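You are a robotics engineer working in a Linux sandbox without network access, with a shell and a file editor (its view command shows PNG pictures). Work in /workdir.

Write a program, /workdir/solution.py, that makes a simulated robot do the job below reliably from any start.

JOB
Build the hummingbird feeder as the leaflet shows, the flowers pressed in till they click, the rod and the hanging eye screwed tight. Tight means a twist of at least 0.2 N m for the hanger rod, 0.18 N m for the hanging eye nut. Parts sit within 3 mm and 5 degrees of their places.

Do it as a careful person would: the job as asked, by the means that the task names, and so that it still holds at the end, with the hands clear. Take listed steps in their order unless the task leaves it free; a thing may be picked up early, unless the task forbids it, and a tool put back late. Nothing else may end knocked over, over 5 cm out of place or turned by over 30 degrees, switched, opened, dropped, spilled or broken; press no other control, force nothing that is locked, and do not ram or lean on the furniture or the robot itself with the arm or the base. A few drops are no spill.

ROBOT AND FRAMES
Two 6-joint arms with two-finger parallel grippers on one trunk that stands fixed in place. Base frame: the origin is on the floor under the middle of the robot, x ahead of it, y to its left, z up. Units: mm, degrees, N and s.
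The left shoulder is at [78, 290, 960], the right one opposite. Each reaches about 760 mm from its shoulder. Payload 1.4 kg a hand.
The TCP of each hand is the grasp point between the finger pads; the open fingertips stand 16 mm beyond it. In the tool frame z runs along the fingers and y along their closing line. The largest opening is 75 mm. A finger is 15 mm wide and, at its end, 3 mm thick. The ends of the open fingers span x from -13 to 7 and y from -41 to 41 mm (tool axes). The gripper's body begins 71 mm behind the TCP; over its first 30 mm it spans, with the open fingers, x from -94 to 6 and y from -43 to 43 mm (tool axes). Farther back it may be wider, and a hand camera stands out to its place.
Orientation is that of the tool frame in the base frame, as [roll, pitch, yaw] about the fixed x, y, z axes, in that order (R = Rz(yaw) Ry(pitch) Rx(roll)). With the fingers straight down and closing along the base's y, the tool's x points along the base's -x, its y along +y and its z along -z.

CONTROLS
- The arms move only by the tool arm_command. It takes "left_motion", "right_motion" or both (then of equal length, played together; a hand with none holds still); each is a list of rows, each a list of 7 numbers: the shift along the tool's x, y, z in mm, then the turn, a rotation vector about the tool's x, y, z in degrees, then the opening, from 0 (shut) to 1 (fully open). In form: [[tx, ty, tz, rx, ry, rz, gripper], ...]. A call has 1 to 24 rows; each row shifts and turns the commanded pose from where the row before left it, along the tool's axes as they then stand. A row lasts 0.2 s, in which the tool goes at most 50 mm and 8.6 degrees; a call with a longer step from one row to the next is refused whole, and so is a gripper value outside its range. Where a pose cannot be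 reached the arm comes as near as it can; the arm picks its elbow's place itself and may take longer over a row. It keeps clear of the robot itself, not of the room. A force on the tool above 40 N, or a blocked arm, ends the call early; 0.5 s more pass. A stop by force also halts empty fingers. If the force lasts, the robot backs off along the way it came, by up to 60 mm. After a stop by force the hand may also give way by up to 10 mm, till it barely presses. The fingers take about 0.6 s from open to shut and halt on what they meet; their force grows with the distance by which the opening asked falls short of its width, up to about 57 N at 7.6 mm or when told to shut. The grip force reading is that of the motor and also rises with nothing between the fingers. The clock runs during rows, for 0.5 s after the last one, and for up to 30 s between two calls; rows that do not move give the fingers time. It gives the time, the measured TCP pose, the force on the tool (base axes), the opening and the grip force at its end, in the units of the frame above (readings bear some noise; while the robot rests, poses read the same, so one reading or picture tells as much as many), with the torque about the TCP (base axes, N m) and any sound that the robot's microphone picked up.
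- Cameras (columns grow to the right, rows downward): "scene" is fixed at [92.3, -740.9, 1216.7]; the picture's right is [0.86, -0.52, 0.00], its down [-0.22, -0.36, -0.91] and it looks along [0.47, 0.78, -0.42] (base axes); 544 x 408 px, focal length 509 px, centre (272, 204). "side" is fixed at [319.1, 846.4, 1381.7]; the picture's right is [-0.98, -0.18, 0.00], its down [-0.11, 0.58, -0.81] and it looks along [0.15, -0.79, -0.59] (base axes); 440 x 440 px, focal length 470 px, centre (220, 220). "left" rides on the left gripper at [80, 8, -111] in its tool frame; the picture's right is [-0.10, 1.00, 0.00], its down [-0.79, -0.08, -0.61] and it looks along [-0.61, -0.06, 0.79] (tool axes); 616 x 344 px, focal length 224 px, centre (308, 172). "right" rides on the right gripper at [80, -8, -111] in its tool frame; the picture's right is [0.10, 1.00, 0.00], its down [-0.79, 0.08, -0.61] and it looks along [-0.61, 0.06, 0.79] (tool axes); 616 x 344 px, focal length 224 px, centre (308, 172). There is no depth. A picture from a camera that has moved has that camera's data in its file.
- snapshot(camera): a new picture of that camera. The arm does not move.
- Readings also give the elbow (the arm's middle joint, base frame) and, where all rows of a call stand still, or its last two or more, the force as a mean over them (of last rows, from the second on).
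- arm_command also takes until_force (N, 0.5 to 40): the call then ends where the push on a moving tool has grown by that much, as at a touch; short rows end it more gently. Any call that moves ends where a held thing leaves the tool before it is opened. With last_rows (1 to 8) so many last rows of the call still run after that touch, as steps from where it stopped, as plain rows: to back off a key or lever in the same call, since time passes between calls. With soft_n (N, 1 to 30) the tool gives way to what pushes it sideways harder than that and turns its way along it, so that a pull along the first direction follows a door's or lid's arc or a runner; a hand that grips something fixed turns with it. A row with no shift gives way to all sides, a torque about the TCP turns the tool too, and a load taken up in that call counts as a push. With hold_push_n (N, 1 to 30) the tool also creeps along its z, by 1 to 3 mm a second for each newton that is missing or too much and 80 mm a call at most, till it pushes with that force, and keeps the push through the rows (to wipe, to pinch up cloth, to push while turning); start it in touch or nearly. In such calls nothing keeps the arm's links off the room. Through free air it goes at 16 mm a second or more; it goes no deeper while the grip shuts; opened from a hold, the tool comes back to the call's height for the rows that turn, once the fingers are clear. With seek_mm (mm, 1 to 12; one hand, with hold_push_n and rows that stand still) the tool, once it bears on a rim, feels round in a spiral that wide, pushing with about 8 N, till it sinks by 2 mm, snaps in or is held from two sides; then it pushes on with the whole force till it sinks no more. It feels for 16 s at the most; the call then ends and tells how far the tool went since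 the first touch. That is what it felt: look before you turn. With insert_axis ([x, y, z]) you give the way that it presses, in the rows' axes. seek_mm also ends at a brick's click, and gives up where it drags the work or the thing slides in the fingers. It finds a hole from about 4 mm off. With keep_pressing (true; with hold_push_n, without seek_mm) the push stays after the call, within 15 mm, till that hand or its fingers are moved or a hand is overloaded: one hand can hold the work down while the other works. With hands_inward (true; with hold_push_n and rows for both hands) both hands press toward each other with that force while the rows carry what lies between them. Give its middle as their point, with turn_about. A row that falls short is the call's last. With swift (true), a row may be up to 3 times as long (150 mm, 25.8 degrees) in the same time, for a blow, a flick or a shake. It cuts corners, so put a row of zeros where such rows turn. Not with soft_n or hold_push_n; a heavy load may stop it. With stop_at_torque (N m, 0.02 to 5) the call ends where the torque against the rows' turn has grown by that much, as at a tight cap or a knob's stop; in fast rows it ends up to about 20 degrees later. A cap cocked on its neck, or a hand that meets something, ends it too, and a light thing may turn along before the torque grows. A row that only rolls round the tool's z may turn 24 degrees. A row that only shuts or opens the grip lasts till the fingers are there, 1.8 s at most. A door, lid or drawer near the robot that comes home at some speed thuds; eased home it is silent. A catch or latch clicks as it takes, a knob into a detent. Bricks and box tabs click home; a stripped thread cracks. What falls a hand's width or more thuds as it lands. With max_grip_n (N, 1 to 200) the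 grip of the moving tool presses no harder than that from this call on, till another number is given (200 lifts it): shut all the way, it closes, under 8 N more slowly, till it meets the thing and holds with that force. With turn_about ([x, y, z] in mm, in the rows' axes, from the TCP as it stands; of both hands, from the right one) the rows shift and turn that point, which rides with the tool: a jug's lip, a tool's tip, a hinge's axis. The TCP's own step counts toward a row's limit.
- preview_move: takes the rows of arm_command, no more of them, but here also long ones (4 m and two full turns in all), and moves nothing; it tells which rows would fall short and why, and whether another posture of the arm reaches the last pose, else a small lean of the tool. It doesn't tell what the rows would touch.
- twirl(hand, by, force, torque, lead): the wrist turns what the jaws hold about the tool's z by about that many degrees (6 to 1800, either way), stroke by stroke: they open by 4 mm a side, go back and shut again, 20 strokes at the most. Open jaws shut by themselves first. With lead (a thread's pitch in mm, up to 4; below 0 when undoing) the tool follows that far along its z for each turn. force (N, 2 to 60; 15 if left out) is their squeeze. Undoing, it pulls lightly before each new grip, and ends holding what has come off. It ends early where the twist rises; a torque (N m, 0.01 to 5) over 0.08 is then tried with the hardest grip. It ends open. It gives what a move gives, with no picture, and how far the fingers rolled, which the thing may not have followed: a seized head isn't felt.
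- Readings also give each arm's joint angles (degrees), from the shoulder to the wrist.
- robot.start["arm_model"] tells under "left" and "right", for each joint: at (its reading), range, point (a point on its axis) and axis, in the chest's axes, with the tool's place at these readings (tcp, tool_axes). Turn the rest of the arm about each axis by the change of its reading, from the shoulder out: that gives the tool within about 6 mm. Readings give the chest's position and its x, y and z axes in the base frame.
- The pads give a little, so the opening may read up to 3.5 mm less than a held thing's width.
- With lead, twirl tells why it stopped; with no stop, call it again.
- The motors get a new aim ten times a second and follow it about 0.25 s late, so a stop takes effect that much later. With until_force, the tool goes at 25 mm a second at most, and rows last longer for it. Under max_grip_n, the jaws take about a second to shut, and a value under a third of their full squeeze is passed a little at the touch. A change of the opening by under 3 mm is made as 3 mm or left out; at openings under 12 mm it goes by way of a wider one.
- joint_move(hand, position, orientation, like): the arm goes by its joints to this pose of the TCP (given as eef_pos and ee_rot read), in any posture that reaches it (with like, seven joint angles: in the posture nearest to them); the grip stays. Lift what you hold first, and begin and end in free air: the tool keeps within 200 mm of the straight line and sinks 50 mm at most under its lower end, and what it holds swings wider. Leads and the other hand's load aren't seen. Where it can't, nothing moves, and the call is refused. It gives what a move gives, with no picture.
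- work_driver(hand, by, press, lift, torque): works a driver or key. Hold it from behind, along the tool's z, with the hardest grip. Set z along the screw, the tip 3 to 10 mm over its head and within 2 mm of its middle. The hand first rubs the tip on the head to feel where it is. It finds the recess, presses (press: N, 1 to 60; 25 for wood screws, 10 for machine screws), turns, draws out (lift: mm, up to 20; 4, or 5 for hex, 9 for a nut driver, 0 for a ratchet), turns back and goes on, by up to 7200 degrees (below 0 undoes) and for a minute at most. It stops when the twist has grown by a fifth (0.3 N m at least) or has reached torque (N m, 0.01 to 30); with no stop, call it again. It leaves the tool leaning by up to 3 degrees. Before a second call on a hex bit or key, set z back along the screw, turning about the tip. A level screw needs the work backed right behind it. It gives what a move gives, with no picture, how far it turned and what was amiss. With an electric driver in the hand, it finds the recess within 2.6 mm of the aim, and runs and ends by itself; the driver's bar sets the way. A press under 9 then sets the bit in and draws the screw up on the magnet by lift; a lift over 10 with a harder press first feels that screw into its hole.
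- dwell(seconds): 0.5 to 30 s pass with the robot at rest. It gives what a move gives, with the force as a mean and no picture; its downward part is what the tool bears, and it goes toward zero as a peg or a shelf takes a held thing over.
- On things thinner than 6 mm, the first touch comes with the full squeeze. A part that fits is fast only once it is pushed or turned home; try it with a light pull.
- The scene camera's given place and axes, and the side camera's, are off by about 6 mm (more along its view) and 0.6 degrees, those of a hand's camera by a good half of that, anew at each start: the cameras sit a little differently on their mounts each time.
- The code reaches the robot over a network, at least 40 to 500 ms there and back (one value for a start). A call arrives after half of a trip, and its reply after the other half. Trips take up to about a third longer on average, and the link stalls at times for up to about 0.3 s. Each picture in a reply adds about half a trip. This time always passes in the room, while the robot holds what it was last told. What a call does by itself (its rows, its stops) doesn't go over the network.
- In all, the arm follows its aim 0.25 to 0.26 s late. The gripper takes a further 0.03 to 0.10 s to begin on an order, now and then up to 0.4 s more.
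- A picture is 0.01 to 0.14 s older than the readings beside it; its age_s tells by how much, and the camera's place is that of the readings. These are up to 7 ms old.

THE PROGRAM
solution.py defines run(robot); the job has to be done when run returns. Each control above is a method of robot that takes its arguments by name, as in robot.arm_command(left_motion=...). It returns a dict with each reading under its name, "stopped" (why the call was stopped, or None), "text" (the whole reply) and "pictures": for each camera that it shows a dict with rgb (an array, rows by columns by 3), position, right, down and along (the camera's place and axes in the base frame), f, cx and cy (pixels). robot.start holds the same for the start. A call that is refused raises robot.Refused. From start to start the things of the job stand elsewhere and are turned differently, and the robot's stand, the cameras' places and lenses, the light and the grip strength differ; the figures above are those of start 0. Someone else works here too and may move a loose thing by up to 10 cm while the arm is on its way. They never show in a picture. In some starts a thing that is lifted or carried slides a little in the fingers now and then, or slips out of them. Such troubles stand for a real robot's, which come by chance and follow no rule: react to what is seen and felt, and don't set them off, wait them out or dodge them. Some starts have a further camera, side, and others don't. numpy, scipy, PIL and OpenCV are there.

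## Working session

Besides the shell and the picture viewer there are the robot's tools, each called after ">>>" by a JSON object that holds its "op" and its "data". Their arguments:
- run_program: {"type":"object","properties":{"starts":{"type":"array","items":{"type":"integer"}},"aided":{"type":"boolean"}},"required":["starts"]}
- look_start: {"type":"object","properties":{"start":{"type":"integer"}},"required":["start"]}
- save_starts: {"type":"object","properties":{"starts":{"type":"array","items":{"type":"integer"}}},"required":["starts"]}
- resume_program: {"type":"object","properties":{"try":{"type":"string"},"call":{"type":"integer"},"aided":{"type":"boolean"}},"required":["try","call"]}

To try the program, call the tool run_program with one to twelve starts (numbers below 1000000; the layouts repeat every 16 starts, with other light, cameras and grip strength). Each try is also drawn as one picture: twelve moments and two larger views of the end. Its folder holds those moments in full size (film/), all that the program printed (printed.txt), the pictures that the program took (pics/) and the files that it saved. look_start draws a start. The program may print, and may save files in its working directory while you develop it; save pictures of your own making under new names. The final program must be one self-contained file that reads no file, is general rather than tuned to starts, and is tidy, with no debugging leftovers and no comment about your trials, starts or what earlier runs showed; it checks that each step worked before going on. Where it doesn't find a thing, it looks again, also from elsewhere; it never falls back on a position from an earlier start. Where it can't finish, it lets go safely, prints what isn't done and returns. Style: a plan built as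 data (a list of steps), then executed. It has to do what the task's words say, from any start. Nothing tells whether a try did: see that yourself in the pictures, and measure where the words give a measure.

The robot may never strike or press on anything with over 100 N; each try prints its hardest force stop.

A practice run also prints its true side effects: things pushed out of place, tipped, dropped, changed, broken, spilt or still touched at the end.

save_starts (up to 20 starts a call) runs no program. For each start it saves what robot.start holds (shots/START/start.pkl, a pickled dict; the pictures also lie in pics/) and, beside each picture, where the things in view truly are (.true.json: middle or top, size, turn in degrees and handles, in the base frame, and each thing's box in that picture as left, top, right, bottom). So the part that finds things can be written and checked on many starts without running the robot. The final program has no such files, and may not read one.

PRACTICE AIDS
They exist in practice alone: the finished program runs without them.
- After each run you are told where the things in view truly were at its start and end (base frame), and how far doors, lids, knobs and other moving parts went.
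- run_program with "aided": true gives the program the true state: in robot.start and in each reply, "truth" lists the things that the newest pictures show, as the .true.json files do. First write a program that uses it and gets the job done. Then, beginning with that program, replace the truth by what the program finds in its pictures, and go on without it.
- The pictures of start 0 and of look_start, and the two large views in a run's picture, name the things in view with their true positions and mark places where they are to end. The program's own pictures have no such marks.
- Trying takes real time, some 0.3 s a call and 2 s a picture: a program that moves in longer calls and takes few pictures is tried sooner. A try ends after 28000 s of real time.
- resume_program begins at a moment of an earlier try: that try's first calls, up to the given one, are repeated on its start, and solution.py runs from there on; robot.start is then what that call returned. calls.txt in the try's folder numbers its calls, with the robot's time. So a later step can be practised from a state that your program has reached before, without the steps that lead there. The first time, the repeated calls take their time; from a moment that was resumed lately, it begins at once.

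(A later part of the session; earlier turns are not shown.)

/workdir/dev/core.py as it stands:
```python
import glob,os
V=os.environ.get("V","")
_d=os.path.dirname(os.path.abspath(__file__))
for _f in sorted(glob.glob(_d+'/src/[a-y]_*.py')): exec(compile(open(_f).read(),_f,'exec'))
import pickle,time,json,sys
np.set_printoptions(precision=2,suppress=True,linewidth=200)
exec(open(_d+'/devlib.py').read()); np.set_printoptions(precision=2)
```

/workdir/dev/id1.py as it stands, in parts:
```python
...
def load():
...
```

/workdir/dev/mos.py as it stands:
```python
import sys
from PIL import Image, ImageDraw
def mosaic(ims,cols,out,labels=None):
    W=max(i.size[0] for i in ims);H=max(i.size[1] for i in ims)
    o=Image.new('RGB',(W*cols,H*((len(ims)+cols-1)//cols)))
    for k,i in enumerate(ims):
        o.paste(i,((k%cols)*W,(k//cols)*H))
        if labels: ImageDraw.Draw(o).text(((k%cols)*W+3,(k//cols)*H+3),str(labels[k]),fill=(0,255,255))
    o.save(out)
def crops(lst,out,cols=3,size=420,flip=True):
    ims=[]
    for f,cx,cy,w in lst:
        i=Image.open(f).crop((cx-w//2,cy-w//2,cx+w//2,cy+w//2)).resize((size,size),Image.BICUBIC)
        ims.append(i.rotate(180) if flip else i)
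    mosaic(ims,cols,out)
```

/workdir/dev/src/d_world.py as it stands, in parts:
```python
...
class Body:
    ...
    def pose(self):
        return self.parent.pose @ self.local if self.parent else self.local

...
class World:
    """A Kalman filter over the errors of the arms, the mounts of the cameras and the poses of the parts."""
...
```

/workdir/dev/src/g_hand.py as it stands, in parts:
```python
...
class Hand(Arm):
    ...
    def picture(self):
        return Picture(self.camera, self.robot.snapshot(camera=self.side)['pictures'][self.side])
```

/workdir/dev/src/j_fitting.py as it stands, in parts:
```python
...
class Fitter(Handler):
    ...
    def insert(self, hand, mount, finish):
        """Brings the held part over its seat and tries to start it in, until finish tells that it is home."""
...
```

```bash
cd /workdir/dev; cat src/d_world.py src/i_looking.py
```

```text
# ---------------------------------------------------------------- what is where

Fit = namedtuple('Fit', 'state rows misses quality count')


class Body:
    """A camera or a part: an uncertain pose in the frame of its parent (None: the room)."""

    def __init__(self, world, parent, base, doubt, kind=None):
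        self.world, self.parent, self.base, self.kind = world, parent, base, kind
        self.at = world.unknowns(doubt)
        self.known = self.sure = self.fitted = self.level = False

    @property
    def shape(self):
        return SHAPES[self.kind]

    @property
    def local(self):
        return moved(self.base, self.world.state[self.at])

    @property
    def pose(self):
        return self.parent.pose @ self.local if self.parent else self.local

    @property
    def place(self):
        return self.pose[:3, 3]

    @property
    def carried(self):
        return isinstance(self.parent, Arm) or self.parent is not None and self.parent.carried

    @property
    def cloud(self):
        """Points on the part and on what is mounted on it, in its own frame."""
        return np.concatenate([self.shape.cloud] + [put(part.local, part.cloud) for part in self.world.things() if part.parent is self])

    def jacobian(self):
        above = self.parent.pose if self.parent else np.eye(4)
        J = lever(self.place - above[:3, 3]) @ self.parent.jacobian() if self.parent else np.zeros((6, len(self.world.state)))
        J[:, self.at] += np.kron(np.eye(2), above[:3, :3])
        return J

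    def leeway(self):
        """How far it may move by itself for each unknown: slide on the table, slip in the fingers or settle on its seat."""
        if self.fitted:
            return self.parent.leeway()
        give = np.zeros(len(self.world.state))
        give[self.at] = (1, 0.15, 1, 0.6, 1.5, 0.6) if self.carried else 1 if self.parent else (1, 1, 0.15, 0.1, 0.1, 1)
        return give

    def put_at(self, local, doubt=None):
        self.base, self.world.state[self.at] = local, 0
        if doubt is not None:
            self.world.forget(self.at, doubt)

    def loosen(self, doubt):
        self.world.spread[self.at, self.at] += np.square(doubt)

    def hand_to(self, parent):
        """From now on it moves with another parent."""
        pose, J = self.pose, self.jacobian()
        self.parent = parent
        self.put_at(inv(parent.pose) @ pose if parent else pose)
        now = self.jacobian()
        own, now[:, self.at] = now[:, self.at].copy(), 0
        F = np.eye(len(self.world.state))
        F[self.at] = own.T @ (J - now)
        self.world.spread = F @ self.world.spread @ F.T


class World:
    """A Kalman filter over the errors of the arms, the mounts of the cameras and the poses of the parts."""

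    def __init__(self):
        self.state, self.spread, self.arms, self.parts = np.zeros(0), np.zeros((0, 0)), [], {}
        self.table, self.leads = self.unknowns([12.0], [735.0]), []

    def unknowns(self, doubt, guess=0.0):
        at = len(self.state) + np.arange(len(doubt))
        self.state, self.spread = np.r_[self.state, guess + np.zeros(len(at))], np.pad(self.spread, (0, len(at)))
        self.spread[at, at] = np.square(doubt)
        return at

    @property
    def board(self):
        return self.state[self.table[0]] + BOARD

    def things(self):
        return [part for part in self.parts.values() if part.known]

    def forget(self, at, doubt, guess=0.0):
        self.state[at] = guess
        self.spread[at] = self.spread[:, at] = 0
        self.spread[at, at] = np.square(doubt)

    def gain(self, rows, spread):
        return np.linalg.solve(rows @ spread @ rows.T + np.eye(len(rows)), rows @ spread).T

    def learn(self, rows, misses):
        """Takes in that rows times the change of the state should be misses, give or take 1."""
        K = self.gain(rows, self.spread)
        self.state = self.state + K @ misses
        self.spread = self.spread - K @ rows @ self.spread
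        self.spread = (self.spread + self.spread.T) / 2

    def surprise(self, rows, misses, spread=None):
        spread = self.spread if spread is None else spread
        return misses @ np.linalg.solve(rows @ spread @ rows.T + np.eye(len(rows)), misses)

    def seen_from(self, camera, body):
        """The body's pose in the camera's axes, and how that changes with the state."""
        eye, pose, arm = camera.pose, body.pose, camera.parent
        G = np.kron(np.eye(2), eye[:3, :3].T) @ (body.jacobian() - lever(pose[:3, 3] - eye[:3, 3]) @ camera.jacobian())
        sight = unit(inv(camera.local)[:3, 3]) * (body is arm.held)
        G[:3, arm.misjudged] = sight
        return frame(sight * self.state[arm.misjudged]) @ inv(eye) @ pose, G

    def past_parts(self, eye, points, skip):
        """Which of the points no part but skip hides from the eye."""
        clear, sight = np.ones(len(points), bool), unit(points - eye)
        for part in self.things():
            pose = part.pose
            if part is not skip and norm(np.cross(put(pose, part.shape.middle) - eye, sight)).min() < part.shape.size:
                back = inv(pose)
                clear &= ~hidden(part.shape.solid, put(back, eye), put(back, points))
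        return clear

    def in_sight(self, eye, points, skip):
        """Which of the points no gripper and no other part hides from the eye."""
        clear = self.past_parts(eye, points, skip)
        for arm in self.arms if not isinstance(skip, Arm) else ():
            for pose, block in arm.blocks():
                back = inv(pose)
                clear &= ~block.hides(put(back, eye), put(back, points), 1.2)
        return clear

    def outline(self, picture, body, step):
        """The body's contours that the picture should show, a point every step pixels."""
        eye, pose = picture.camera.pose, body.pose
        local = put(inv(pose), eye[:3, 3])
        contours = finger_contours(body.width) if isinstance(body, Arm) else body.shape.contours
        P, T, O, looks = whole_outline(contours, local, step / picture.f)
        keep = picture.within(put(inv(eye) @ pose, P))
        if keep.any():
            keep &= self.in_sight(eye[:3, 3], put(pose, P + 0.5 * O), body)
            if not isinstance(body, Arm):
                keep &= ~hidden(body.shape.solid, local, P + 0.8 * O + 1.5 * unit(local - P))
        return Outline(P[keep], T[keep], O[keep], looks[keep]), keep.mean()

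    def search(self, picture, body, spread):
        """Moves the state to where the outline lies best on edges, over the range that the spread allows."""
        C, G = self.seen_from(picture.camera, body)
        outline, _ = self.outline(picture, body, 4)
        if len(outline.points) < 6:
            return 0
        middle = outline.points.mean(0)
        p = put(C, middle)
        J = picture.f / p[2] * np.c_[np.eye(2), -p[:2] / p[2]]
        carry = (lever(p - C[:3, 3]) @ G)[:3]
        S = J @ carry @ spread @ carry.T @ J.T
        reach = np.clip(2.5 * np.sqrt(np.diag(S)), 1, 70)
        stride = max(1.0, np.sqrt(reach.prod()) / 14)
        grid = np.stack(np.meshgrid(*(np.arange(-(r // stride), r // stride + 1) * stride for r in reach)), -1).reshape(-1, 2)
        K = spread @ carry.T @ J.T @ np.linalg.inv(S + 1e-6 * np.eye(2))
        thinned = Outline(*(x[::len(outline.points) // 70 + 1] for x in outline))
        score = picture.scores(C, thinned, grid @ (carry @ K).T, max(1.4, 0.7 * stride))
        self.state = self.state + K @ grid[(score * (1 - 0.1 * norm(grid / reach) ** 2)).argmax()]
        return reach.max()

    def refine(self, picture, body, start, spread, reaches):
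        """Draws the outline onto the edges near it; start and spread tell what was believed before."""
        for i, reach in enumerate(reaches):
            if i == 0 or reach != reaches[i - 1]:
                outline, _ = self.outline(picture, body, 3.5 if reach > 2 else 2.5)
            if len(outline.points) < 8:
                return None
            C, G = self.seen_from(picture.camera, body)
            P, pixel, normal = picture.normals(C, outline)
            offset, match, lit = picture.edges(pixel, normal, outline.looks, reach)
            pull = picture.f / P[:, 2:] * np.c_[normal, -(normal * P[:, :2]).sum(1) / P[:, 2]]
            J = np.c_[pull, np.radians(np.cross(P - C[:3, 3], pull)), np.ones(len(P))]
            middle, scale = P.mean(0), max(0.003, 0.25 / norm(pixel - pixel.mean(0)).mean())
            floor = np.diag(np.repeat([0.1 + 0.15 * middle[2] / picture.f, 0.4], 3)) ** 2
            floor[:3, :3] += np.outer(middle, middle) * scale ** 2
            floor = lever(C[:3, 3] - middle) @ floor @ lever(C[:3, 3] - middle).T
            sure, left = min(1, 30 / (match.sum() + 1e-6)) / (0.15 * reach) ** 2, offset
            for _ in range(3):
                weight = match * sure / (1 + (left / (0.3 * reach)) ** 2)
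                H, g = J.T @ (weight[:, None] * J), J.T @ (weight * offset)
                H[6, 6] += 1 / 0.25 ** 2
                values, vectors = np.linalg.eigh(H[:6, :6] - np.outer(H[:6, 6], H[6, :6]) / H[6, 6])
                values = np.sqrt(np.maximum(values, 1e-9))
                A = (vectors * values).T
                soften = np.linalg.inv(np.linalg.cholesky(np.eye(6) + A @ floor @ A.T))
                rows = soften @ A @ G
                misses = soften @ (vectors.T @ (g[:6] - H[:6, 6] * g[6] / H[6, 6]) / values) + rows @ (self.state - start)
                state = start + self.gain(rows, spread) @ misses
                left = offset - J[:, :6] @ G @ (state - self.state)
            self.state = state
        good = match * (np.abs(left) < np.where(outline.looks == 'brass', np.clip(0.9 * picture.f / P[:, 2], 1, 1.8), 1))
        return Fit(state, rows, misses, good.sum() / max(np.maximum(lit, good).sum(), 0.6 * len(good)), good.sum())

    def turn_to_fit(self, picture, part):
        """The turn about its axis at which a part's outline fits best."""
        C = inv(picture.camera.pose) @ part.pose
        turns = np.arange(-0.5, 0.5, 3 / part.shape.symmetry / (1 if part.shape.radius > 50 else 0.3)) * part.shape.symmetry
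        outlines = (whole_outline(part.shape.contours, inv(C @ spin(turn))[:3, 3], 3 / picture.f) for turn in turns)
        return turns[np.argmax([picture.scores(C @ spin(turn), outline, np.zeros((1, 3)), 1.3)[0]
                                for turn, outline in zip(turns, outlines)])]

    def best_of(self, body, trials, least, enough):
        """Keeps what the best of the trials makes of the body, if its quality is over least. Returns that quality, or 0."""
        best = start = least, body.base, self.state, self.spread
        for trial in trials:
            body.base, self.state, self.spread = start[1], start[2].copy(), start[3].copy()
            best = max(best, (trial(), body.base, self.state, self.spread), key=lambda outcome: outcome[0])
            if best[0] > enough:
                break
        body.base, self.state, self.spread = best[1:]
        return 0.0 if best is start else best[0]

    def track(self, picture, body, slack=2.0, least=0.35, gate=60):
        """Measures a body near where it is believed to be. Returns the quality, or 0.

        The body counts as having moved, by about slack, only if that explains the picture far better.
        A fit that is more surprising than the gate is dropped.
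        """
        if self.outline(picture, body, 8)[1] < (0.08 if body.fitted else 0.2):
            return 0.0
        start, loose = self.state.copy(), self.spread + np.diag(np.square(slack * body.leeway()))
        vague = self.search(picture, body, loose) > 20
        fit = self.refine(picture, body, start, loose, (9, 9, 4, 4, 2, 2)[0 if vague else 2:])
        self.state = start
        if fit is None or fit.quality < least or fit.count < 6:
            return 0.0
        surprise, if_moved = self.surprise(fit.rows, fit.misses), self.surprise(fit.rows, fit.misses, loose)
        if if_moved < min(surprise - 20, 40):
            self.spread, surprise = loose, if_moved
        if surprise > gate:
            return 0.0
        trust = 12 / max(surprise, 12)
        self.learn(trust * fit.rows, trust * fit.misses)
        return fit.quality


# ---------------------------------------------------------------- looking

# Hand, place of the TCP, azimuth and pitch from which its camera sees a stretch of the table.
LOOKOUTS = [('left', 330, 370, 1000, 5, 0), ('left', 470, 300, 975, 0, 12), ('right', 330, -270, 1000, 0, 0),
            ('right', 470, -200, 975, 8, 12), ('left', 450, 140, 970, -15, 12), ('right', 420, -60, 970, 20, 12),
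            ('left', 320, 150, 995, -15, -3), ('right', 460, -380, 970, -8, 12), ('left', 440, 460, 970, 15, 12),
            ('right', 300, -80, 995, 20, -3)]
ASIDE = {'left': (250, 420, 990), 'right': (250, -380, 990)}

# How far a held part may have slid down between the fingers, and by how much it may have swung.
SLIPS = [(0, 0), (0, 11), (0, -11), (7, 0), (15, 0), (23, 0), (-6, 0), (0, 24), (0, -24), (8, 14), (8, -14)]


class Looker:
    """Moves the hands about and keeps track of the parts."""

    def __init__(self, robot):
        self.robot, self.world = robot, World()
        self.left, self.right = self.hands = [Hand(robot, self.world, side) for side in ('left', 'right')]
        self.parts = self.world.parts
        for name in PARTS:
            self.parts[name] = Body(self.world, None, np.eye(4), np.zeros(6), name.split()[0])
        self.basin, self.attempt = self.parts['basin'], 0

    def other(self, hand):
        return self.right if hand is self.left else self.left

    def built(self):
        """What shows where the build stands, the best marks first. The basin counts until the cover hides it."""
        return [part for part in map(self.parts.get, ('ring', 'roof', 'cover', 'rod', 'cup')) if part.fitted] or [self.basin]

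    def study(self, picture, parts):
        """Measures those of the parts that the picture shows; returns the quality for each one that it confirms.

        Once one mounted part fits well, the others have to agree with it.
        """
        seen = {}
        for part in dict.fromkeys(mark for part in parts for mark in (self.built() if part is self.basin else [part])):
            anchored = part.fitted and any(mark.fitted and fit > 0.7 for mark, fit in seen.items())
            slack, gate = (0, 25) if anchored else (3.0 if part.parent is None else 1.5, 60)
            quality = part.known and self.world.track(picture, part, slack, gate=gate)
            if part.parent is picture.camera.parent and quality < 0.45 and self.world.outline(picture, part, 8)[1] > 0.25:
                quality = self.regain(picture, part, quality) or quality
            if quality:
                settle(self.world, part.parent if part.fitted else part)
                seen[part] = quality
            self.trace('study', picture.camera.parent.side, part.kind, round(float(quality), 2), quiet=True)
        return seen

    def regain(self, picture, part, quality):
        """Looks for a held part along the ways in which it may slide and swing between the fingers."""
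        local, down = part.local, unit(-part.parent.pose[2, :3] * (1, 0, 1))

        def trial(slide, swing):
            part.put_at(frame(slide * down, rot((0, swing, 0))) @ local, [2.5, 0.5, 3, 1.5, 5, 1.5])
            return self.world.track(picture, part, 0)
        found = self.world.best_of(part, (partial(trial, *slip) for slip in SLIPS), 0.6, 0.75)
        self.trace('regain', part.kind, round(float(quality), 2), round(found, 2), gap(local, part.local))
        return found

    def refind(self, picture):
        """Looks for the whole build farther afield, in case it has been moved or has turned."""
        local, shifts = self.basin.local, [np.zeros(3), *60 * around(np.arange(6) * 60)]
        keyed = [part for part in self.built() if part.shape.symmetry]

        def trial(mark, shift):
            self.basin.put_at(frame(shift) @ local, [25, 25, 1, 0.3, 0.3, 0])
            for least in (0.2, 0.5):
                quality = self.world.track(picture, mark, 4, least)
                self.basin.loosen([4, 4, 0, 0, 0, 0])
                if quality and keyed:
                    self.basin.put_at(self.basin.local @ spin(self.world.turn_to_fit(picture, keyed[0])), [4, 4, 1, 0.3, 0.3, 3])
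            return quality
        found = self.world.best_of(self.basin, (partial(trial, mark, shift) for shift in shifts for mark in self.built()[:2]), 0.55, 0.7)
        self.trace('refind', round(found, 2), gap(local, self.basin.local))
        return found

    def landmarks(self, picture):
        """The parts on the table that the picture shows, the largest first."""
        eye = picture.camera.pose
        near = [part for part in self.world.things() if not part.carried and (part in self.built() or not part.fitted and part is not self.basin)
                and picture.within(put(inv(eye), part.place)) and norm(part.place - eye[:3, 3]) < PATCHES[part.kind].farthest - 40]
        return sorted(near, key=lambda part: norm(part.place - eye[:3, 3]) / part.shape.size)

    def confirm(self, picture, part):
        """Measures a loose part; where it fits poorly or would float, tries the other ways in which it may rest there."""
        quality = self.world.track(picture, part, 3.0)
        trust = 0 if afloat(self.world, part) else 0.8 * quality if self.attempt else quality
        if trust < 0.72 and part.shape.radius < 30 and self.world.outline(picture, part, 8)[1] > 0.45:
            pixel = picture.pixel(put(inv(picture.camera.pose) @ part.pose, STANCES[part.kind][0].seen * UP))
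            if self.world.best_of(part, stances(self.world, picture, part, pixel), max(trust, PATCHES[part.kind].least - 0.05), 0.78):
                quality, part.level = 1.0, False
        self.trace('confirm', part.kind, round(float(quality), 2), part.place, angle(part.pose[:3, 2], UP))
        return quality > 0.45

    def overview(self, hand, wanted=None):
        """Checks all that the hand's camera shows against what is believed, and looks for what is missing."""
        picture = hand.picture()
        if hand.width > 40 and not hand.held:
            self.world.track(picture, hand)
        for part in self.landmarks(picture):
            loose = part.parent is None
            if self.confirm(picture, part) if part is wanted and loose else self.study(picture, [part]):
                part.sure = True
                settle(self.world, part)
            elif loose and (part is wanted or self.world.outline(picture, part, 8)[1] > 0.7):
                part.sure = False
        small = sorted((part for part in self.world.things() if part.kind in ('flower', 'nut')),
                       key=lambda part: (part.parent is None, part.kind == 'nut', part is not wanted, not part.sure))
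        for i, part in enumerate(small):
            if part.parent is None and any(twin.known and norm(twin.place - part.place) < 20 for twin in small[:i]):
                part.known = part.sure = False
        find(self.world, picture)

    def look(self, hand, *parts):
        return self.study(hand.picture(), parts)

    def spot_build(self, pictures):
        """Measures the build, and looks farther afield if its wide parts fit poorly. Returns whether they are seen."""
        def quality():
            seen = [self.study(picture, self.built()) for picture in pictures]
            return max(marks.get(part, 0) for marks in seen for part in self.built()[:3])
        best = quality()
        if best < 0.5 and any(self.refind(picture) for picture in pictures[::-1]):
            best = quality()
        self.basin.sure = best > 0
        return self.basin.sure

    def pictures(self, hand):
        return [hand.picture(), self.other(hand).picture()]

    def measure(self, hand, part, pictures=None):
        """Measures the build and the part that goes onto it, with the cameras of both hands."""
        pictures = pictures or self.pictures(hand)
        if not self.spot_build(pictures):
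            raise Trouble('the basin is not where it was')
        for picture in pictures if part not in self.built() else ():
            self.study(picture, [part])

    def jostle(self, part):
        """Allows for what a touch may have done to the build and to the part between the fingers."""
        self.basin.loosen([0.7, 0.7, 0, 0, 0, 0.5])
        part.loosen([0.4, 0.1, 0.4, 0.6, 1.0, 0.3])

    def stand_aside(self, hand):
        self.move(hand, frame(ASIDE[hand.side], pointing(0, 0)), yielding=True)

    def make_room(self, hand, *poses):
        """Sends the other hand aside if it is in the way of this one at any of the tool poses."""
        other = self.other(hand)
        points = np.concatenate([hand.cloud(hand.reach(pose)[0]) for pose in poses])
        if other.clearance(other.pose[None], points, other.width)[0][0] < 45:
            self.stand_aside(other)

    def move(self, hand, pose, yielding=False):
        """Takes the tool to a pose by a free way. Unless it yields to the other hand, that one makes room."""
        other, (q, room) = self.other(hand), hand.reach(pose)
        if room < -2:
            raise Trouble('the %s arm does not reach' % hand.side)
        if not yielding:
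            self.make_room(hand, pose)
        for attempt in range(3):
            spare, path = hand.route(q)
            if (attempt or spare < -5) and not yielding and norm(other.pose[:3, 3] - ASIDE[other.side]) > 50:
                self.stand_aside(other)
                spare, path = hand.route(q)
            if spare < -5:
                spare, path = max((spare, path), hand.detour(q), key=lambda way: way[0])
            self.trace('move', hand.side, pose[:3, 3], angle(pose[:3, 2], -UP), 'spare', spare, attempt, quiet=spare > 0 and not attempt)
            if spare < -12:
                raise Trouble('there is no free way for the %s arm' % hand.side)
            hand.travel(path, 60 if hand.held else 80)
            if np.abs(hand.q - q).max() < 3.5:
                return
        raise Trouble('the %s arm does not get there' % hand.side)

    def lookout(self, side, x, y, z, azimuth, pitch):
        """Looks out from there, or from higher up if the build is in the way."""
        hand = getattr(self, side)
        poses = frame([(x - 0.6 * up, y, z + up) for up in (0, 40, 80, 120)], pointing(azimuth, pitch))
        poses = poses[(hand.clearance(poses, hand.obstacles(arms=False), OPEN)[0] > 30) & (hand.reach(poses)[1] > 0)]
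        if len(poses) and not hand.held:
            hand.grip = 1.0
            self.move(hand, poses[0])
            self.overview(hand)

    def survey(self):
        for count, lookout in enumerate(LOOKOUTS):
            if count >= 4 and all(part.sure for part in self.parts.values() if part.shape.radius > 20):
                break
            self.lookout(*lookout)

    def view_pose(self, hand, point, distances, pitches, points, target=None, slope=-0.42):
        """A pose from which this hand's camera sees the point, with the gripper clear of the points. Each attempt gets another one."""
        azimuth, mount = heading(point - hand.chain.points[0]), hand.camera.local
        for distance in distances:
            for pitch in pitches:
                for turn in np.roll((0, 15, -15, 35, -35), self.attempt):
                    R = pointing(azimuth + turn, pitch)
                    eye = point - distance * R @ mount[:3, :3] @ unit(np.array([0, slope, 1]))
                    pose = frame(eye - R @ mount[:3, 3], R)
                    if hand.reach(pose)[1] > 4 and (target is None or self.world.past_parts(eye, point[None], target).all()):
                        near, low = hand.clearance(pose[None], points, OPEN)
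                        if near[0] > 50 and low[0] > self.world.board + 40:
                            return pose

    def viewers(self, point, target=None, distances=(230, 270, 320, 380)):
        """Takes one free hand after the other to where its camera sees the point from close by."""
        for hand in sorted(self.hands, key=lambda hand: norm(point - hand.chain.points[0])):
            pose = self.view_pose(hand, point, distances, (10, 22, 35, 0), hand.obstacles(arms=False), target)
            if pose is not None and not hand.held:
                hand.grip = 1.0
                self.move(hand, pose)
                yield hand

    def inspect(self, point, part):
        """Looks for the part at a point, from close by."""
        part.sure = False
        for hand in self.viewers(point + 10 * UP, part):
            self.overview(hand, part)
            break
        return part.sure

    def locate_build(self):
        """Finds the basin with what is mounted on it."""
        if self.basin in self.built():
            return self.locate(self.basin)
        for hand in self.viewers(self.basin.place + 50 * UP, distances=(270, 320, 380)):
            if self.spot_build([hand.picture()]):
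                return
        raise Trouble('the feeder is nowhere to be seen')

    def locate(self, part):
        """Finds a loose part: where it was last seen, else at whatever looked like it, else from the lookouts."""
        if part.known and self.inspect(part.place, part):
            return
        part.hand_to(None)
        checked = []
        for lookout in [None] + LOOKOUTS:
            if lookout:
                self.lookout(*lookout)
            leads = sorted((lead for lead in self.world.leads if lead[1] == part.kind), key=lambda lead: -lead[0])
            self.world.leads = [lead for lead in self.world.leads if lead[1] != part.kind]
            fresh = [point for _, _, point in leads if all(norm(point - old) > 60 for old in checked)]
            for point in [part.place] if part.sure else fresh[:2]:
                if part.sure or all(norm(point - old) > 60 for old in checked):
                    checked.append(point)
                    if self.inspect(point, part) and (norm(part.place - point) < 60 or self.inspect(part.place, part)):
                        return
        raise Trouble('the %s is nowhere to be seen' % part.kind)

    def watch(self, hand, point, *poses):
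        """Puts the other hand where its camera sees the build up to the point, clear of this hand's poses."""
        other, foot = self.other(hand), self.basin.place + 45 * UP
        points = np.concatenate([other.obstacles()] + [hand.cloud(hand.reach(pose)[0]) for pose in poses])
        distances = np.array([220, 260, 310, 370, 430]) + 0.25 * abs(point[2] - foot[2])
        pose = self.view_pose(other, (point + foot) / 2, distances, (45, 35, 25, 53, 60), points, slope=-0.33)
        if pose is not None and norm(gap(other.pose, pose)[:3]) > 25:
            other.grip = 1.0
            with suppress(Trouble):
                self.move(other, pose, yielding=True)
        if pose is None or norm(gap(other.pose, pose)[:3]) > 25:
            self.make_room(hand, *poses)
```

```bash
cd /workdir/dev; cat > /tmp/cmp.py <<'E'
import pickle,sys,numpy as np
A=pickle.load(open(f'cache/ev_{sys.argv[1]}.pkl','rb')); B=pickle.load(open(f'cache/ev_{sys.argv[2]}.pkl','rb'))
def d(R): return {o[0][0]:np.array([r[1:] for r in o],float) for o,_ in R if o}
A,B=d(A),d(B)
for k in A:
    if k in B:
        a=np.sqrt((A[k][:,1:3]**2).sum(1).mean()); b=np.sqrt((B[k][:,1:3]**2).sum(1).mean())
        if abs(a-b)>0.4: print(k,round(a,2),round(b,2))
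E
python3 /tmp/cmp.py base2 anch; ls cache/ep | wc -l
```

```text
32_435_roof 1.28 1.68
32_527_nut 0.63 6.68
34_584_nut 1.63 1.14
39_238_flower 2.21 1.77
44_165_flower 1.92 1.47
44_624_nut 0.41 1.2
45_228_flower 0.65 1.2
45_564_cup 0.62 0.21
47_504_cup 0.86 0.33
119
```

```bash
cd /workdir/dev; cat src/j_fitting.py
```

```text
# ---------------------------------------------------------------- fitting parts

# What a part sits on and how high in that one's frame; how far above that it meets its hole or pin, with which
# height of its own; from how high it comes; how well it must be aimed; how far the fingers may lean; the turns it
# may have; and where it comes to rest before it is pressed or screwed on.
Seat = namedtuple('Seat', 'on height mouth aim clear tolerance lean turns rest', defaults=[AZIMUTHS, 0.0])
SEATS = {'cover': Seat('basin', 29.0, 34.0, 5.0, 55, 1.0, 40), 'ring': Seat('cover', 9.0, 18.8, 0.0, 45, 1.2, 40, AZIMUTHS[::6]),
         'flower': Seat('cover', 1.0, 8.0, 0.0, 30, 0.9, 22, rest=1.3), 'rod': Seat('basin', 56.8, 11.2, 0.0, 33, 0.9, 22, rest=8.8),
         'roof': Seat('rod', 58.3, 57.7, 22.5, 99, 1.2, 32), 'cup': Seat('rod', 101.9, 36.6, 0.0, 58, 0.9, 25),
         'nut': Seat('rod', 127.6, 10.9, 0.0, 32, 0.9, 22, rest=5.8)}
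THREADED = ('rod', 'nut')
PECKS = 1.3 * np.r_[np.zeros((3, 3)), around([0, 180, 90, 270])]
ON_ITS_SIDE = frame((0, 16, 18.6), rot((97.5, 0, 0)))
PRESSES = (22, 30, 38)
AWKWARD = 6.0
EASY_REACH = 455.0


class Mount:
    """A part on its way onto its seat. Heights count from where it is to end."""

    def __init__(self, part, port=None):
        self.part, self.port, self.seat, self.turn = part, port, SEATS[part.kind], 0.0
        self.offset = self.seat.height * UP + (0 if port is None else PORT_RADIUS * around(90.0 * port))
        self.keyed = len(self.seat.turns) < len(AZIMUTHS)

    def pose(self, height=0.0):
        return self.part.world.parts[self.seat.on].pose @ frame(self.offset + height * UP) @ spin(self.turn)

    def goal(self):
        return Goal(self.pose() @ spin(-self.turn), self.seat.turns, self.seat.clear, 60 * (self.part.kind in THREADED), True, self.seat.lean)

    def tool(self, height):
        return self.pose(height) @ inv(self.part.local)

    @property
    def point(self):
        return put(self.part.pose, self.seat.aim * UP)

    @property
    def mouth(self):
        return put(self.pose(self.seat.mouth), self.seat.aim * UP)

    @property
    def height(self):
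        return put(inv(self.pose()), self.point)[2] - self.seat.aim

    @property
    def aside(self):
        return norm(put(inv(self.pose()), self.point)[:2])

    @property
    def tilt(self):
        return angle(self.part.pose[:3, 2], self.pose()[:3, 2])

    @property
    def askew(self):
        return heading(self.part.pose[:3, 0] @ self.pose()[:3, :3])

    def touch(self):
        """Takes in that the part bears on something, so that it cannot be above its rim."""
        world, above = self.part.world, self.height - self.seat.mouth
        if 0 < above < 4:
            own, below = (lever(self.point - body.place) @ body.jacobian() for body in (self.part, world.parts[self.seat.on]))
            world.learn((own - below)[2:3] / 0.4, np.array([-0.3 - above]) / 0.4)

    def entered(self):
        return self.height < self.seat.mouth - min(3.0, 0.6 * (self.seat.mouth - self.seat.rest))

    def seated(self):
        square = abs(self.askew) < 4 and self.height < 2.5 if self.keyed else self.height < self.seat.rest + 4
        return square and self.aside < 3 and self.tilt < 4


class Handler(Looker):
    """Takes parts and sets them down."""

    def __init__(self, robot):
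        super().__init__(robot)
        self.homes, self.site = {}, None

    def choose(self, part, pose, goal, extra=np.zeros((0, 3)), hold=None):
        """The best grasp of either hand that takes the part from the pose to the goal."""
        others = np.r_[self.left.obstacles(skip=[part], arms=False), extra]
        found = [best_grasp(hand, part, hold or hold_for(part, pose, goal), pose, goal, others) for hand in self.hands]
        return min((grasp for grasp in found if grasp), key=lambda grasp: grasp.cost, default=None)

    def stretch(self, point):
        """How far the nearer arm has to reach out for the point."""
        return min(norm((point - hand.chain.points[0])[:2]) for hand in self.hands)

    def wide_parts(self, *kinds):
        """Points on parts of the feeder as they will sit where it is finished."""
        heights = {'basin': 0, 'ring': 38, 'rod': 57, 'roof': 114}
        site = self.basin.place if self.site is None else self.site
        return np.concatenate([SHAPES[kind].cloud + site + heights[kind] * UP for kind in kinds])

    def inland(self, spot):
        """The spot, drawn in from the board's long edges toward the middle of where the wide parts first stood."""
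        middle = np.mean([self.homes.get(part, part.place)[0] for part in self.world.things() if part.shape.radius > 50])
        return np.r_[np.clip(spot[0], middle - 80, middle + 80), spot[1:]]

    def rests(self, part, pose):
        """The ways to set down a part that has the pose: where it is, or where a wide part first stood.

        It may be left as it is or be set upright; a flower that stands on its head can only be laid on its side.
        """
        others = np.r_[self.left.obstacles(skip=[part], arms=False), self.wide_parts('basin', 'ring')]
        others = others[others[:, 2] < self.world.board + 70, :2]
        own = footprint(part, pose)
        spots = [own]
        for other, home in self.homes.items():
            spare = min(other.shape.radius - part.shape.radius - 10, 0.55 * other.shape.radius)
            ways = around([heading(hand.chain.points[0] - home) for hand in self.hands] + [0, 90, 270])
            spots += map(self.inland, [home, *home + spare * ways] if spare > 15 else [home] if spare > -18 else [])
        for spot in spots:
            free = norm(others - spot[:2]).min() - 3
            if free > part.shape.radius and not on_its_head(pose):
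                yield Goal(frame(spot), AZIMUTHS, 30, rights=40 * (part.kind == 'nut' and not upright(pose)))
            for there in frame(spot) @ spin(AZIMUTHS[::3]) if free > part.shape.size and not upright(pose) else ():
                yield Goal(there @ frame(-own) @ pose, [0.0], 30, lean=np.inf)
                if on_its_head(pose):
                    yield Goal(there @ ON_ITS_SIDE, AZIMUTHS, 30, lean=np.inf)

    def plucks(self, part):
        """Ways to move a flower or the nut that offers no proper grip: pinched regardless of how it lies, and set down nearer."""
        foot = frame(footprint(part, part.pose))
        for rest in self.rests(part, foot) if part.kind in ('flower', 'nut') else ():
            grasp = self.choose(part, foot, rest._replace(turns=AZIMUTHS), hold=ANY_HOLD)
            if grasp and norm(rest.pose[:3, 3] - foot[:3, 3]) > 30:
                there = rest.pose @ spin(grasp.turn) @ inv(foot) @ part.pose
                yield (grasp.cost + self.stretch(there[:3, 3]) / 20, grasp._replace(tool=inv(part.pose) @ foot @ grasp.tool),
                       Goal(there, [0.0], 30, lean=np.inf))

    def relay(self, part, goal, limit=np.inf):
        """Moves the part to a spot from which it goes to the goal at a cost under the limit. Returns whether there was one.

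        A lying rod only has to get to where it can be stood up. With no limit and no such spot, a part is at least brought nearer.
        """
        options, nearer, shoulder = [], [], min((hand.chain.points[0] for hand in self.hands), key=lambda point: norm(point - goal.pose[:3, 3]))
        rests = sorted(self.rests(part, part.pose), key=lambda rest: norm(rest.pose[:3, 3] - shoulder) + 1000 * (not upright(rest.pose)))
        for rest in rests:
            first = self.choose(part, part.pose, rest)
            stand_up = Goal(frame(footprint(part, rest.pose)), AZIMUTHS, 30)
            second = first and self.choose(part, rest.pose, stand_up if part.kind == 'rod' and not upright(rest.pose) else goal)
            if second and second.cost < limit:
                options.append((second.cost + first.cost / 2, first, rest))
                if len(options) == 6 or second.cost + first.cost < AWKWARD:
                    break
            elif first and limit == np.inf and norm(rest.pose[:3, 3] - shoulder) < norm(part.place - shoulder) - 40:
                nearer.append((first.cost + norm(rest.pose[:3, 3] - shoulder) / 10, first, rest))
        options = options or nearer or (self.plucks(part) if limit == np.inf else ())
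        cost, first, rest = min(options, key=lambda option: option[0], default=(None, None, None))
        if first:
            self.trace('relay', part.kind, first.hand.side, first.cost, cost - first.cost / 2, rest.pose[:3, 3], upright(rest.pose))
            self.take(part, first)
            self.set_down(first.hand, rest)
        return first is not None

    def fetch(self, part, mounts):
        """Takes the part with the grasp that best suits one of the mounts. Returns the hand and that mount."""
        if part.carried:
            return part.parent, mounts[0]
        for last in (False, False, False, True):
            self.locate(part)
            options = [(grasp, mount) for mount in mounts for grasp in [self.choose(part, part.pose, mount.goal())] if grasp]
            grasp, mount = min(options, key=lambda option: option[0].cost, default=(None, mounts[0]))
            self.trace('fetch', part.kind, part.place, grasp and (grasp.hand.side, round(grasp.cost, 1), round(angle(grasp.tool[:3, 2], -UP))))
            if last or grasp and grasp.cost < AWKWARD or not self.relay(part, mount.goal(), grasp.cost - 2.5 if grasp else np.inf):
                break
        if grasp is None:
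            raise Trouble('no hand gets the %s to its seat' % part.kind)
        self.take(part, grasp)
        return grasp.hand, mount

    def take(self, part, grasp):
        hand, planned = grasp.hand, part.pose
        hand.grip = grasp.opening / OPEN
        self.make_room(hand, planned @ grasp.tool)
        outside = hand.outside(planned @ grasp.tool, 50)
        self.move(hand, outside)
        for back in (50, 18):
            picture = hand.picture()
            if not self.study(picture, [part]) and (back > 20 or self.world.outline(picture, part, 8)[1] > 0.6):
                if part.parent is None and part not in self.built():
                    self.overview(hand, part)
                raise Trouble('the %s is not where it was' % part.kind)
            if back > 20:
                way = gap(planned @ grasp.tool, outside)
                hand.line(moved(part.pose @ grasp.tool, way * 18 / max(18, norm(way[:3]))), speed=70)
        self.close_in(hand, part.pose @ grasp.tool)
        if part.parent is None and part.pose[2, 2] > 0.999 and part.shape.radius > 50:
            self.homes.setdefault(part, part.place)
        self.grasp(hand, part, grasp.hold)
        self.lift(hand)
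        self.look(hand, part)
        self.trace('took', part.kind, hand.width, gap(inv(grasp.tool), part.local))

    def lift(self, hand, height=30):
        """Lifts the held part straight up; off the build, far enough to clear it."""
        part = hand.held
        if part is not self.basin and norm((part.place - self.basin.place)[:2]) < 60:
            height = max(5, SEATS[part.kind].clear - Mount(part).height)
        hand.rise(height)

    def close_in(self, hand, pose, tolerance=1.8):
        for speed in (70, 40, 40, 40, 40):
            if norm(gap(hand.pose, pose)[:3]) > tolerance:
                hand.line(pose, speed=speed)

    def pinch(self, hand, hold):
        hand.set_fingers(0, hold.force)
        return hand.width > 5 if hold is ANY_HOLD else abs(hand.width - hold.width + 1) < 4

    def grasp(self, hand, part, hold):
        """Shuts the fingers on a round part, which centres it between them."""
        opening = hand.width
        if not self.pinch(hand, hold):
            self.trace('missed', hand.width)
            hand.set_fingers(opening)
            part.sure = False
            raise Trouble('the fingers missed the %s' % part.kind)
        hand.held, hand.held_width, hand.taken_at, hand.sounds, part.level = part, hand.width, part.pose, '', False
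        part.hand_to(hand)
        self.world.forget(hand.misjudged, *MISJUDGED.get(part.kind, (0.5, 0.0)))
        part.loosen([0.7, 3, 0.7, 4, 1.5, 0.5])
        if hold is not ANY_HOLD:
            local, rows = part.local, np.zeros((2, len(self.world.state)))
            rows[0, part.at] = lever(local[:3, 2] * hold.height)[1] / 0.4
            rows[1, part.at[3:]] = np.cross(local[:3, 2], (0, 1, 0)) / 1.5
            self.world.learn(rows, -np.array([put(local, hold.height * UP)[1] / 0.4, np.degrees(local[1, 2]) / 1.5]))

    def let_go(self, hand, parent):
        """Eases off, opens the fingers and draws them away."""
        part, hand.held = hand.held, None
        part.hand_to(parent)
        part.loosen([1.5, 1.5, 2, 1.5, 1.5, 1.5])
        hand.queue([hand.slack] * 2)
        hand.set_fingers(hand.width + 14)
        hand.withdraw()

    def set_down(self, hand, goal):
        part, turn = hand.held, best_turn(hand, goal)
        if turn is None:
            raise Trouble('the %s cannot be set down there' % part.kind)
        pose = goal.pose @ spin(turn)
        self.move(hand, raised(pose, 28) @ inv(righted(hand, goal)))
        self.look(hand, part, self.built()[0])
        part.put_at(righted(hand, goal))
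        hand.line(raised(pose, 8) @ inv(part.local), speed=50)
        hand.dip(part.place, part.place[2] - pose[2, 3] + 3)
        self.let_go(hand, None)

    def put_away(self, hand):
        """Sets down what the hand holds at a free spot, or else where it was taken."""
        self.lift(hand, 10)
        rests = self.rests(hand.held, hand.taken_at) if hand.held is not self.basin else ()
        self.set_down(hand, next((rest for rest in rests if best_turn(hand, rest) is not None), Goal(hand.taken_at, AZIMUTHS, 30)))

    def clear_space(self):
        """Picks the site for finishing the feeder, and moves those parts away that no hand could take once it grows there."""
        small = [part for part in self.world.things() if part.parent is None and part.shape.radius < 30]
        costs = {part: self.choose(part, part.pose, Goal(part.pose, [0.0], 30)) for part in small}
        hemmed_in = any(costs[part] is None and norm(part.place - self.basin.place) < 150 for part in small)
        home = self.inland(self.homes.get(self.parts['cover'], self.basin.place))
        if hemmed_in or self.stretch(self.basin.place) > max(EASY_REACH, self.stretch(home) + 25):
            self.site = home
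        for part, now in costs.items():
            wide = self.wide_parts('basin', 'ring', *(('rod', 'roof') if part.kind in ('cup', 'nut') else ()))
            if now and norm(wide - part.place).min() < 130:
                later = self.choose(part, part.pose, Goal(part.pose, [0.0], 30), wide)
                self.trace('space', part.kind, now.cost, later and later.cost, quiet=True)
                if later is None or later.cost > now.cost + 5:
                    self.locate(part)
                    self.relay(part, Goal(frame(wide.mean(0) + 60 * UP), AZIMUTHS, 30))

    def carry_build(self):
        """Carries the build by its stud to the site where it is to be finished."""
        if self.site is not None and norm(self.basin.place - self.site) > 40:
            goal = Goal(frame(self.site), AZIMUTHS, 30)
            grasp = self.choose(self.basin, self.basin.pose, goal)
            if grasp is None:
                raise Trouble('no hand can carry the basin')
            self.trace('carry', grasp.hand.side, grasp.cost, angle(grasp.tool[:3, 2], -UP), self.site)
            self.take(self.basin, grasp)
            self.set_down(grasp.hand, goal)
            self.locate_build()
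        self.site = None


class Fitter(Handler):
    """Puts parts on their seats."""

    def __init__(self, robot):
        super().__init__(robot)
        self.free_ports = [0, 1, 2, 3]

    def aim(self, hand, mount, offset):
        """Brings the held part to where the shoulder alone can dip it into its hole, or onto its pin."""
        seat, far = mount.seat, True
        for last in [False] * 5 + [True]:
            if far:
                hand.line(frame(hand.above(mount.point, 9) + offset) @ mount.tool(seat.mouth), speed=50)
            self.measure(hand, mount.part)
            miss, above = norm(hand.miss(mount.point, mount.mouth + offset)), mount.height - seat.mouth
            self.trace('aim', above, hand.miss(mount.point, mount.mouth + offset), 'tilt', mount.tilt)
            far = miss > 6 or not 2.0 < above < 15 or mount.tilt > 5
            if last and (miss > 6 or mount.tilt > 10):
                raise Trouble('the %s cannot be lined up with its seat' % mount.part.kind)
            if last or not far and miss < seat.tolerance:
                return
            if not far:
                hand.trim(mount.point, mount.mouth + offset)

    def enter(self, hand, mount):
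        """Dips the part, and nudges it if it bears on a rim. Returns whether it may be in."""
        hand.dip(mount.point, mount.height - mount.seat.mouth + 5.5)
        self.jostle(mount.part)
        self.measure(hand, mount.part)
        self.trace('dipped', mount.height - mount.seat.mouth, 'aside', mount.aside, 'tilt', mount.tilt, true=mount.part.kind)
        if mount.aside < 5 and not mount.entered():
            hand.press(mount.point, 6)
            self.jostle(mount.part)
            self.measure(hand, mount.part)
            self.trace('nudged', mount.height - mount.seat.mouth, 'aside', mount.aside, 'tilt', mount.tilt, true=mount.part.kind)
            mount.touch()
        return mount.aside < 5 and (mount.entered() or mount.part.kind in THREADED)

    def insert(self, hand, mount, finish):
        """Brings the held part over its seat and tries to start it in, until finish tells that it is home."""
        seat, turn = mount.seat, best_turn(hand, mount.goal())
        if turn is None:
            raise Trouble('the %s sits badly in the fingers' % mount.part.kind)
        mount.turn = turn
        self.move(hand, mount.tool(seat.clear))
        self.watch(hand, mount.mouth, *mount.pose() @ spin([0, -50, -100] if mount.part.kind in THREADED else [0]) @ inv(mount.part.local))
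        self.measure(hand, mount.part)
        if norm(gap(hand.pose, mount.tool(seat.clear))[:2]) > 12:
            self.move(hand, mount.tool(seat.clear))
        for offset in PECKS:
            self.aim(hand, mount, offset)
            if self.enter(hand, mount) and finish(hand, mount):
                return
            hand.rise(max(seat.mouth + 7 - mount.height, 3), speed=50, free=False)
            self.jostle(mount.part)
        raise Trouble('the %s does not go in' % mount.part.kind)

    def lower(self, hand, mount):
        """Lowers the part as far as it goes. Returns whether it is then well in."""
        before = np.inf
        while mount.seat.rest + 1.5 < mount.height < before - 2.5:
            before = mount.height
            hand.line(mount.tool(max(before - 16, mount.seat.rest - 3)), speed=40, free=False)
            self.trace('lower', mount.height, mount.aside)
        return mount.height < mount.seat.mouth - 8

    def click(self, hand, mount):
        """Presses the held flower harder and harder. Returns whether it has clicked, or at least stays in its port."""
        for force in PRESSES:
            hand.press(mount.point, force)
            self.trace('press', force, hand.most_push(), hand.sounds, mount.height, mount.aside)
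            if 'snap' in hand.sounds:
                break
            self.jostle(mount.part)
            self.measure(hand, mount.part)
            if not mount.entered():
                return False
        return True

    def poke(self, hand, mount, axes):
        """Presses a flower that stands loose in its port with the shut fingertips, until it clicks."""
        top = mount.part.shape.height * UP
        hand.set_fingers(0, 20)
        self.move(hand, frame(put(mount.part.pose, top) + 30 * UP, axes) @ frame(-TIP * UP))
        self.measure(hand, mount.part)
        self.close_in(hand, frame(put(mount.part.pose, top) + hand.above(put(hand.pose, TIP * UP), 7), axes) @ frame(-TIP * UP))
        hand.dip(put(hand.pose, TIP * UP), 9)
        for force in PRESSES:
            if 'snap' not in hand.sounds:
                hand.press(put(hand.pose, TIP * UP), force)
                self.trace('poke', force, hand.sounds, put(inv(mount.part.pose) @ hand.pose, TIP * UP), true='flower')
        hand.rise(35, free=False)

    def on_seat(self, mount, eyes):
        """Looks at a part that has been let go. Returns whether it is seen on its seat."""
        part, pictures = mount.part, [eye.picture() for eye in eyes]
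        for picture in pictures:
            self.study(picture, self.built())

        def trial(local):
            part.put_at(local, [1.2, 1.2, 3, 2, 2, 3])
            return max([self.world.track(picture, part, 1.0) for picture in pictures])
        resting = inv(self.basin.pose) @ mount.pose(mount.seat.rest)
        part.sure = bool(self.world.best_of(part, [partial(trial, local) for local in (resting, part.local)], 0.4, 0.7))
        self.trace('released', part.sure, mount.height, mount.aside, mount.tilt, mount.askew, mount.seated(), true=part.kind)
        if not part.sure:
            part.put_at(resting, [1.2, 1.2, 3, 2, 2, 3])
        return part.sure and mount.seated()

    def release(self, hand, mount):
        """Lets go of the part. Returns whether it is seen on its seat, from here or on a closer look."""
        self.let_go(hand, self.basin)
        if not mount.keyed:
            mount.turn += mount.askew
        return self.on_seat(mount, self.hands) or any(self.on_seat(mount, [eye]) for eye in self.viewers(mount.pose()[:3, 3]))

    def fasten(self, mount):
        """From now on the part counts as mounted, square on its seat."""
        part, sideways = mount.part, [0, 1, 3, 4]
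        misses = gap(part.local, inv(self.basin.pose) @ mount.pose())
        self.world.learn(np.eye(len(self.world.state))[part.at[sideways]] / 0.4, misses[sideways] / 0.4)
        part.fitted = part.sure = True

    def fit(self, name):
        """Sets a part on its seat."""
        hand, mount = self.fetch(self.parts[name], [Mount(self.parts[name])])
        self.insert(hand, mount, self.lower)
        if not self.release(hand, mount):
            raise Trouble('the %s is not on its seat' % name)
        self.fasten(mount)

    def click_in(self, count):
        """Presses flowers into the ports until so many have clicked. Those near the arms go first and leave room for the others."""
        while len(self.free_ports) > len(FLOWERS) - count:
            flower = min((self.parts[name] for name in FLOWERS if not self.parts[name].fitted),
                         key=lambda part: (part.parent is None, not part.known, self.stretch(part.place)))
            hand, mount = self.fetch(flower, [Mount(flower, port) for port in self.free_ports])
            self.insert(hand, mount, self.click)
            axes = hand.pose[:3, :3]
            try:
                if self.release(hand, mount) and 'snap' not in hand.sounds:
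                    self.poke(hand, mount, axes)
                if 'snap' not in hand.sounds:
                    raise Trouble('the flower does not click')
            finally:
                if 'snap' in hand.sounds:
                    self.free_ports.remove(mount.port)
                    self.fasten(mount)
```

```bash
cd /workdir/dev; cat > /tmp/one.py <<'E'
import sys,os
sys.path.insert(0,'/workdir/dev')
from dv import *
import core, ev
orig=World.track
def tr(self,picture,body,slack=2.0,least=0.35,gate=60):
    p0=body.pose[:3,3].copy()
    q=orig(self,picture,body,slack,least,gate)
    print('   track',picture.camera.parent.side,getattr(body,'kind',None),'slack',slack,'gate',gate,'q',round(float(q),2),(body.pose[:3,3]-p0).round(1))
    return q
World.track=tr
out,Q=ev.one('cache/ep/'+sys.argv[1]+'.pkl')
for o in out: print(o[1],np.round(o[2:],1))
E
python3 /tmp/one.py 32_527_nut
```

```text
   track left nut slack 1.5 gate 60 q 0.54 [-0.7  0.2 -0. ]
   track left ring slack 1.5 gate 60 q 0.0 [0. 0. 0.]
   track left roof slack 1.5 gate 60 q 0.97 [-0.   0.  -0.1]
   track left cover slack 0 gate 25 q 0.0 [0. 0. 0.]
   track left rod slack 0 gate 25 q 1.0 [ 0.1  0.1 -0.1]
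   track left cup slack 0 gate 25 q 0.69 [ 0.  0. -0.]
   track right ring slack 1.5 gate 60 q 0.78 [-0.1 -0.1  0. ]
   track right roof slack 0 gate 25 q 0.89 [-0.  -0.1  0. ]
   track right cover slack 0 gate 25 q 0.83 [-0. -0. -0.]
   track right rod slack 0 gate 25 q 0.6 [ 0.   0.1 -0. ]
   track right cup slack 0 gate 25 q 0.94 [-0.  0. -0.]
   track left nut slack 1.5 gate 60 q 0.64 [-0.2 -0.1  0.1]
   track right nut slack 1.5 gate 60 q 0.0 [0. 0. 0.]
   track left ring slack 1.5 gate 60 q 0.0 [0. 0. 0.]
   track left roof slack 1.5 gate 60 q 0.97 [-0.  -0.3  0. ]
   track left cover slack 0 gate 25 q 0.0 [0. 0. 0.]
   track left rod slack 0 gate 25 q 0.0 [0. 0. 0.]
   track left cup slack 0 gate 25 q 0.73 [-0. -0. -0.]
   track right ring slack 1.5 gate 60 q 0.77 [-0.  -0.1  0. ]
   track right roof slack 0 gate 25 q 0.84 [-0. -0.  0.]
   track right cover slack 0 gate 25 q 0.83 [-0. -0. -0.]
   track right rod slack 0 gate 25 q 0.53 [ 0.  0. -0.]
   track right cup slack 0 gate 25 q 0.95 [-0.  0. -0.]
   track left nut slack 1.5 gate 60 q 0.53 [-0.2 -0.1  0.2]
   track right nut slack 1.5 gate 60 q 0.0 [0. 0. 0.]
   track left ring slack 1.5 gate 60 q 0.0 [0. 0. 0.]
   track left roof slack 1.5 gate 60 q 0.95 [ 0.  -0.1  0. ]
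   track left cover slack 0 gate 25 q 0.0 [0. 0. 0.]
   track left rod slack 0 gate 25 q 0.0 [0. 0. 0.]
   track left cup slack 0 gate 25 q 0.69 [-0. -0. -0.]
   track right ring slack 1.5 gate 60 q 0.79 [-0. -0.  0.]
   track right roof slack 0 gate 25 q 0.9 [-0. -0.  0.]
   track right cover slack 0 gate 25 q 0.82 [-0.  0. -0.]
   track right rod slack 0 gate 25 q 0.65 [ 0.  0. -0.]
   track right cup slack 0 gate 25 q 0.91 [-0.  0. -0.]
   track left nut slack 1.5 gate 60 q 0.56 [-0.3 -0.1  0.2]
   track right nut slack 1.5 gate 60 q 0.51 [2.  0.3 4.9]
   track left ring slack 1.5 gate 60 q 0.0 [0. 0. 0.]
   track left roof slack 1.5 gate 60 q 0.96 [-0. -0.  0.]
   track left cover slack 0 gate 25 q 0.0 [0. 0. 0.]
   track left rod slack 0 gate 25 q 0.59 [-0.  0.  0.]
   track left cup slack 0 gate 25 q 0.66 [ 0.  0. -0.]
   track right ring slack 1.5 gate 60 q 0.79 [-0. -0.  0.]
   track right roof slack 0 gate 25 q 0.88 [-0. -0.  0.]
   track right cover slack 0 gate 25 q 0.8 [-0. -0.  0.]
   track right rod slack 0 gate 25 q 0.44 [ 0.  0. -0.]
   track right cup slack 0 gate 25 q 0.92 [-0.  0. -0.]
   track left nut slack 1.5 gate 60 q 0.4 [-0.1 -0.2 -0.1]
   track left nut slack 0 gate 60 q 0.65 [-4.9 -1.  -2.1]
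   track left nut slack 0 gate 60 q 0.66 [-2.9 -0.5 -0.9]
   track left nut slack 0 gate 60 q 0.59 [-5.3 -1.3 -5.2]
   track left nut slack 0 gate 60 q 0.56 [-3.1 -0.7  3.5]
   track left nut slack 0 gate 60 q 0.56 [2.4 0.4 3.9]
   track left nut slack 0 gate 60 q 0.58 [5.2 1.8 3. ]
   track left nut slack 0 gate 60 q 0.0 [0. 0. 0.]
   track left nut slack 0 gate 60 q 0.66 [-3.7 -0.7 -1.2]
   track left nut slack 0 gate 60 q 0.48 [-0.8 -0.6 -3.3]
   track left nut slack 0 gate 60 q 0.58 [ 0.8  0.  -1.1]
   track left nut slack 0 gate 60 q 0.55 [-1.9 -0.5 -1.4]
   track right nut slack 1.5 gate 60 q 0.57 [-0.2 -0.1  0. ]
   track left ring slack 1.5 gate 60 q 0.0 [0. 0. 0.]
   track left roof slack 1.5 gate 60 q 0.96 [ 0. -0. -0.]
   track left cover slack 0 gate 25 q 0.0 [0. 0. 0.]
   track left rod slack 0 gate 25 q 0.0 [0. 0. 0.]
   track left cup slack 0 gate 25 q 0.68 [-0. -0. -0.]
   track right ring slack 1.5 gate 60 q 0.74 [-0. -0.  0.]
   track right roof slack 0 gate 25 q 0.88 [-0. -0.  0.]
   track right cover slack 0 gate 25 q 0.83 [-0.  0. -0.]
   track right rod slack 0 gate 25 q 0.45 [ 0.  0. -0.]
   track right cup slack 0 gate 25 q 0.91 [-0.  0.  0.]
   track left nut slack 1.5 gate 60 q 0.63 [ 0.   0.1 -0. ]
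   track right nut slack 1.5 gate 60 q 0.62 [-0.1 -0.   0.1]
   track left ring slack 1.5 gate 60 q 0.0 [0. 0. 0.]
   track left roof slack 1.5 gate 60 q 0.97 [ 1.1 -0.  -0. ]
   track left cover slack 0 gate 25 q 0.0 [0. 0. 0.]
   track left rod slack 0 gate 25 q 0.0 [0. 0. 0.]
   track left cup slack 0 gate 25 q 0.49 [-0.  -0.5  0. ]
   track right ring slack 1.5 gate 60 q 0.74 [-0.   0.1  0. ]
   track right roof slack 0 gate 25 q 0.86 [ 0.2 -0.   0. ]
   track right cover slack 0 gate 25 q 0.82 [ 0.  0. -0.]
   track right rod slack 0 gate 25 q 0.0 [0. 0. 0.]
   track right cup slack 0 gate 25 q 0.9 [ 0. -0. -0.]
   track left nut slack 1.5 gate 60 q 0.66 [-0.2  0.1 -0.4]
   track right nut slack 1.5 gate 60 q 0.52 [ 0.3  0.  -0.3]
547 [   6.7    0.6 -191.6   29.8]
```

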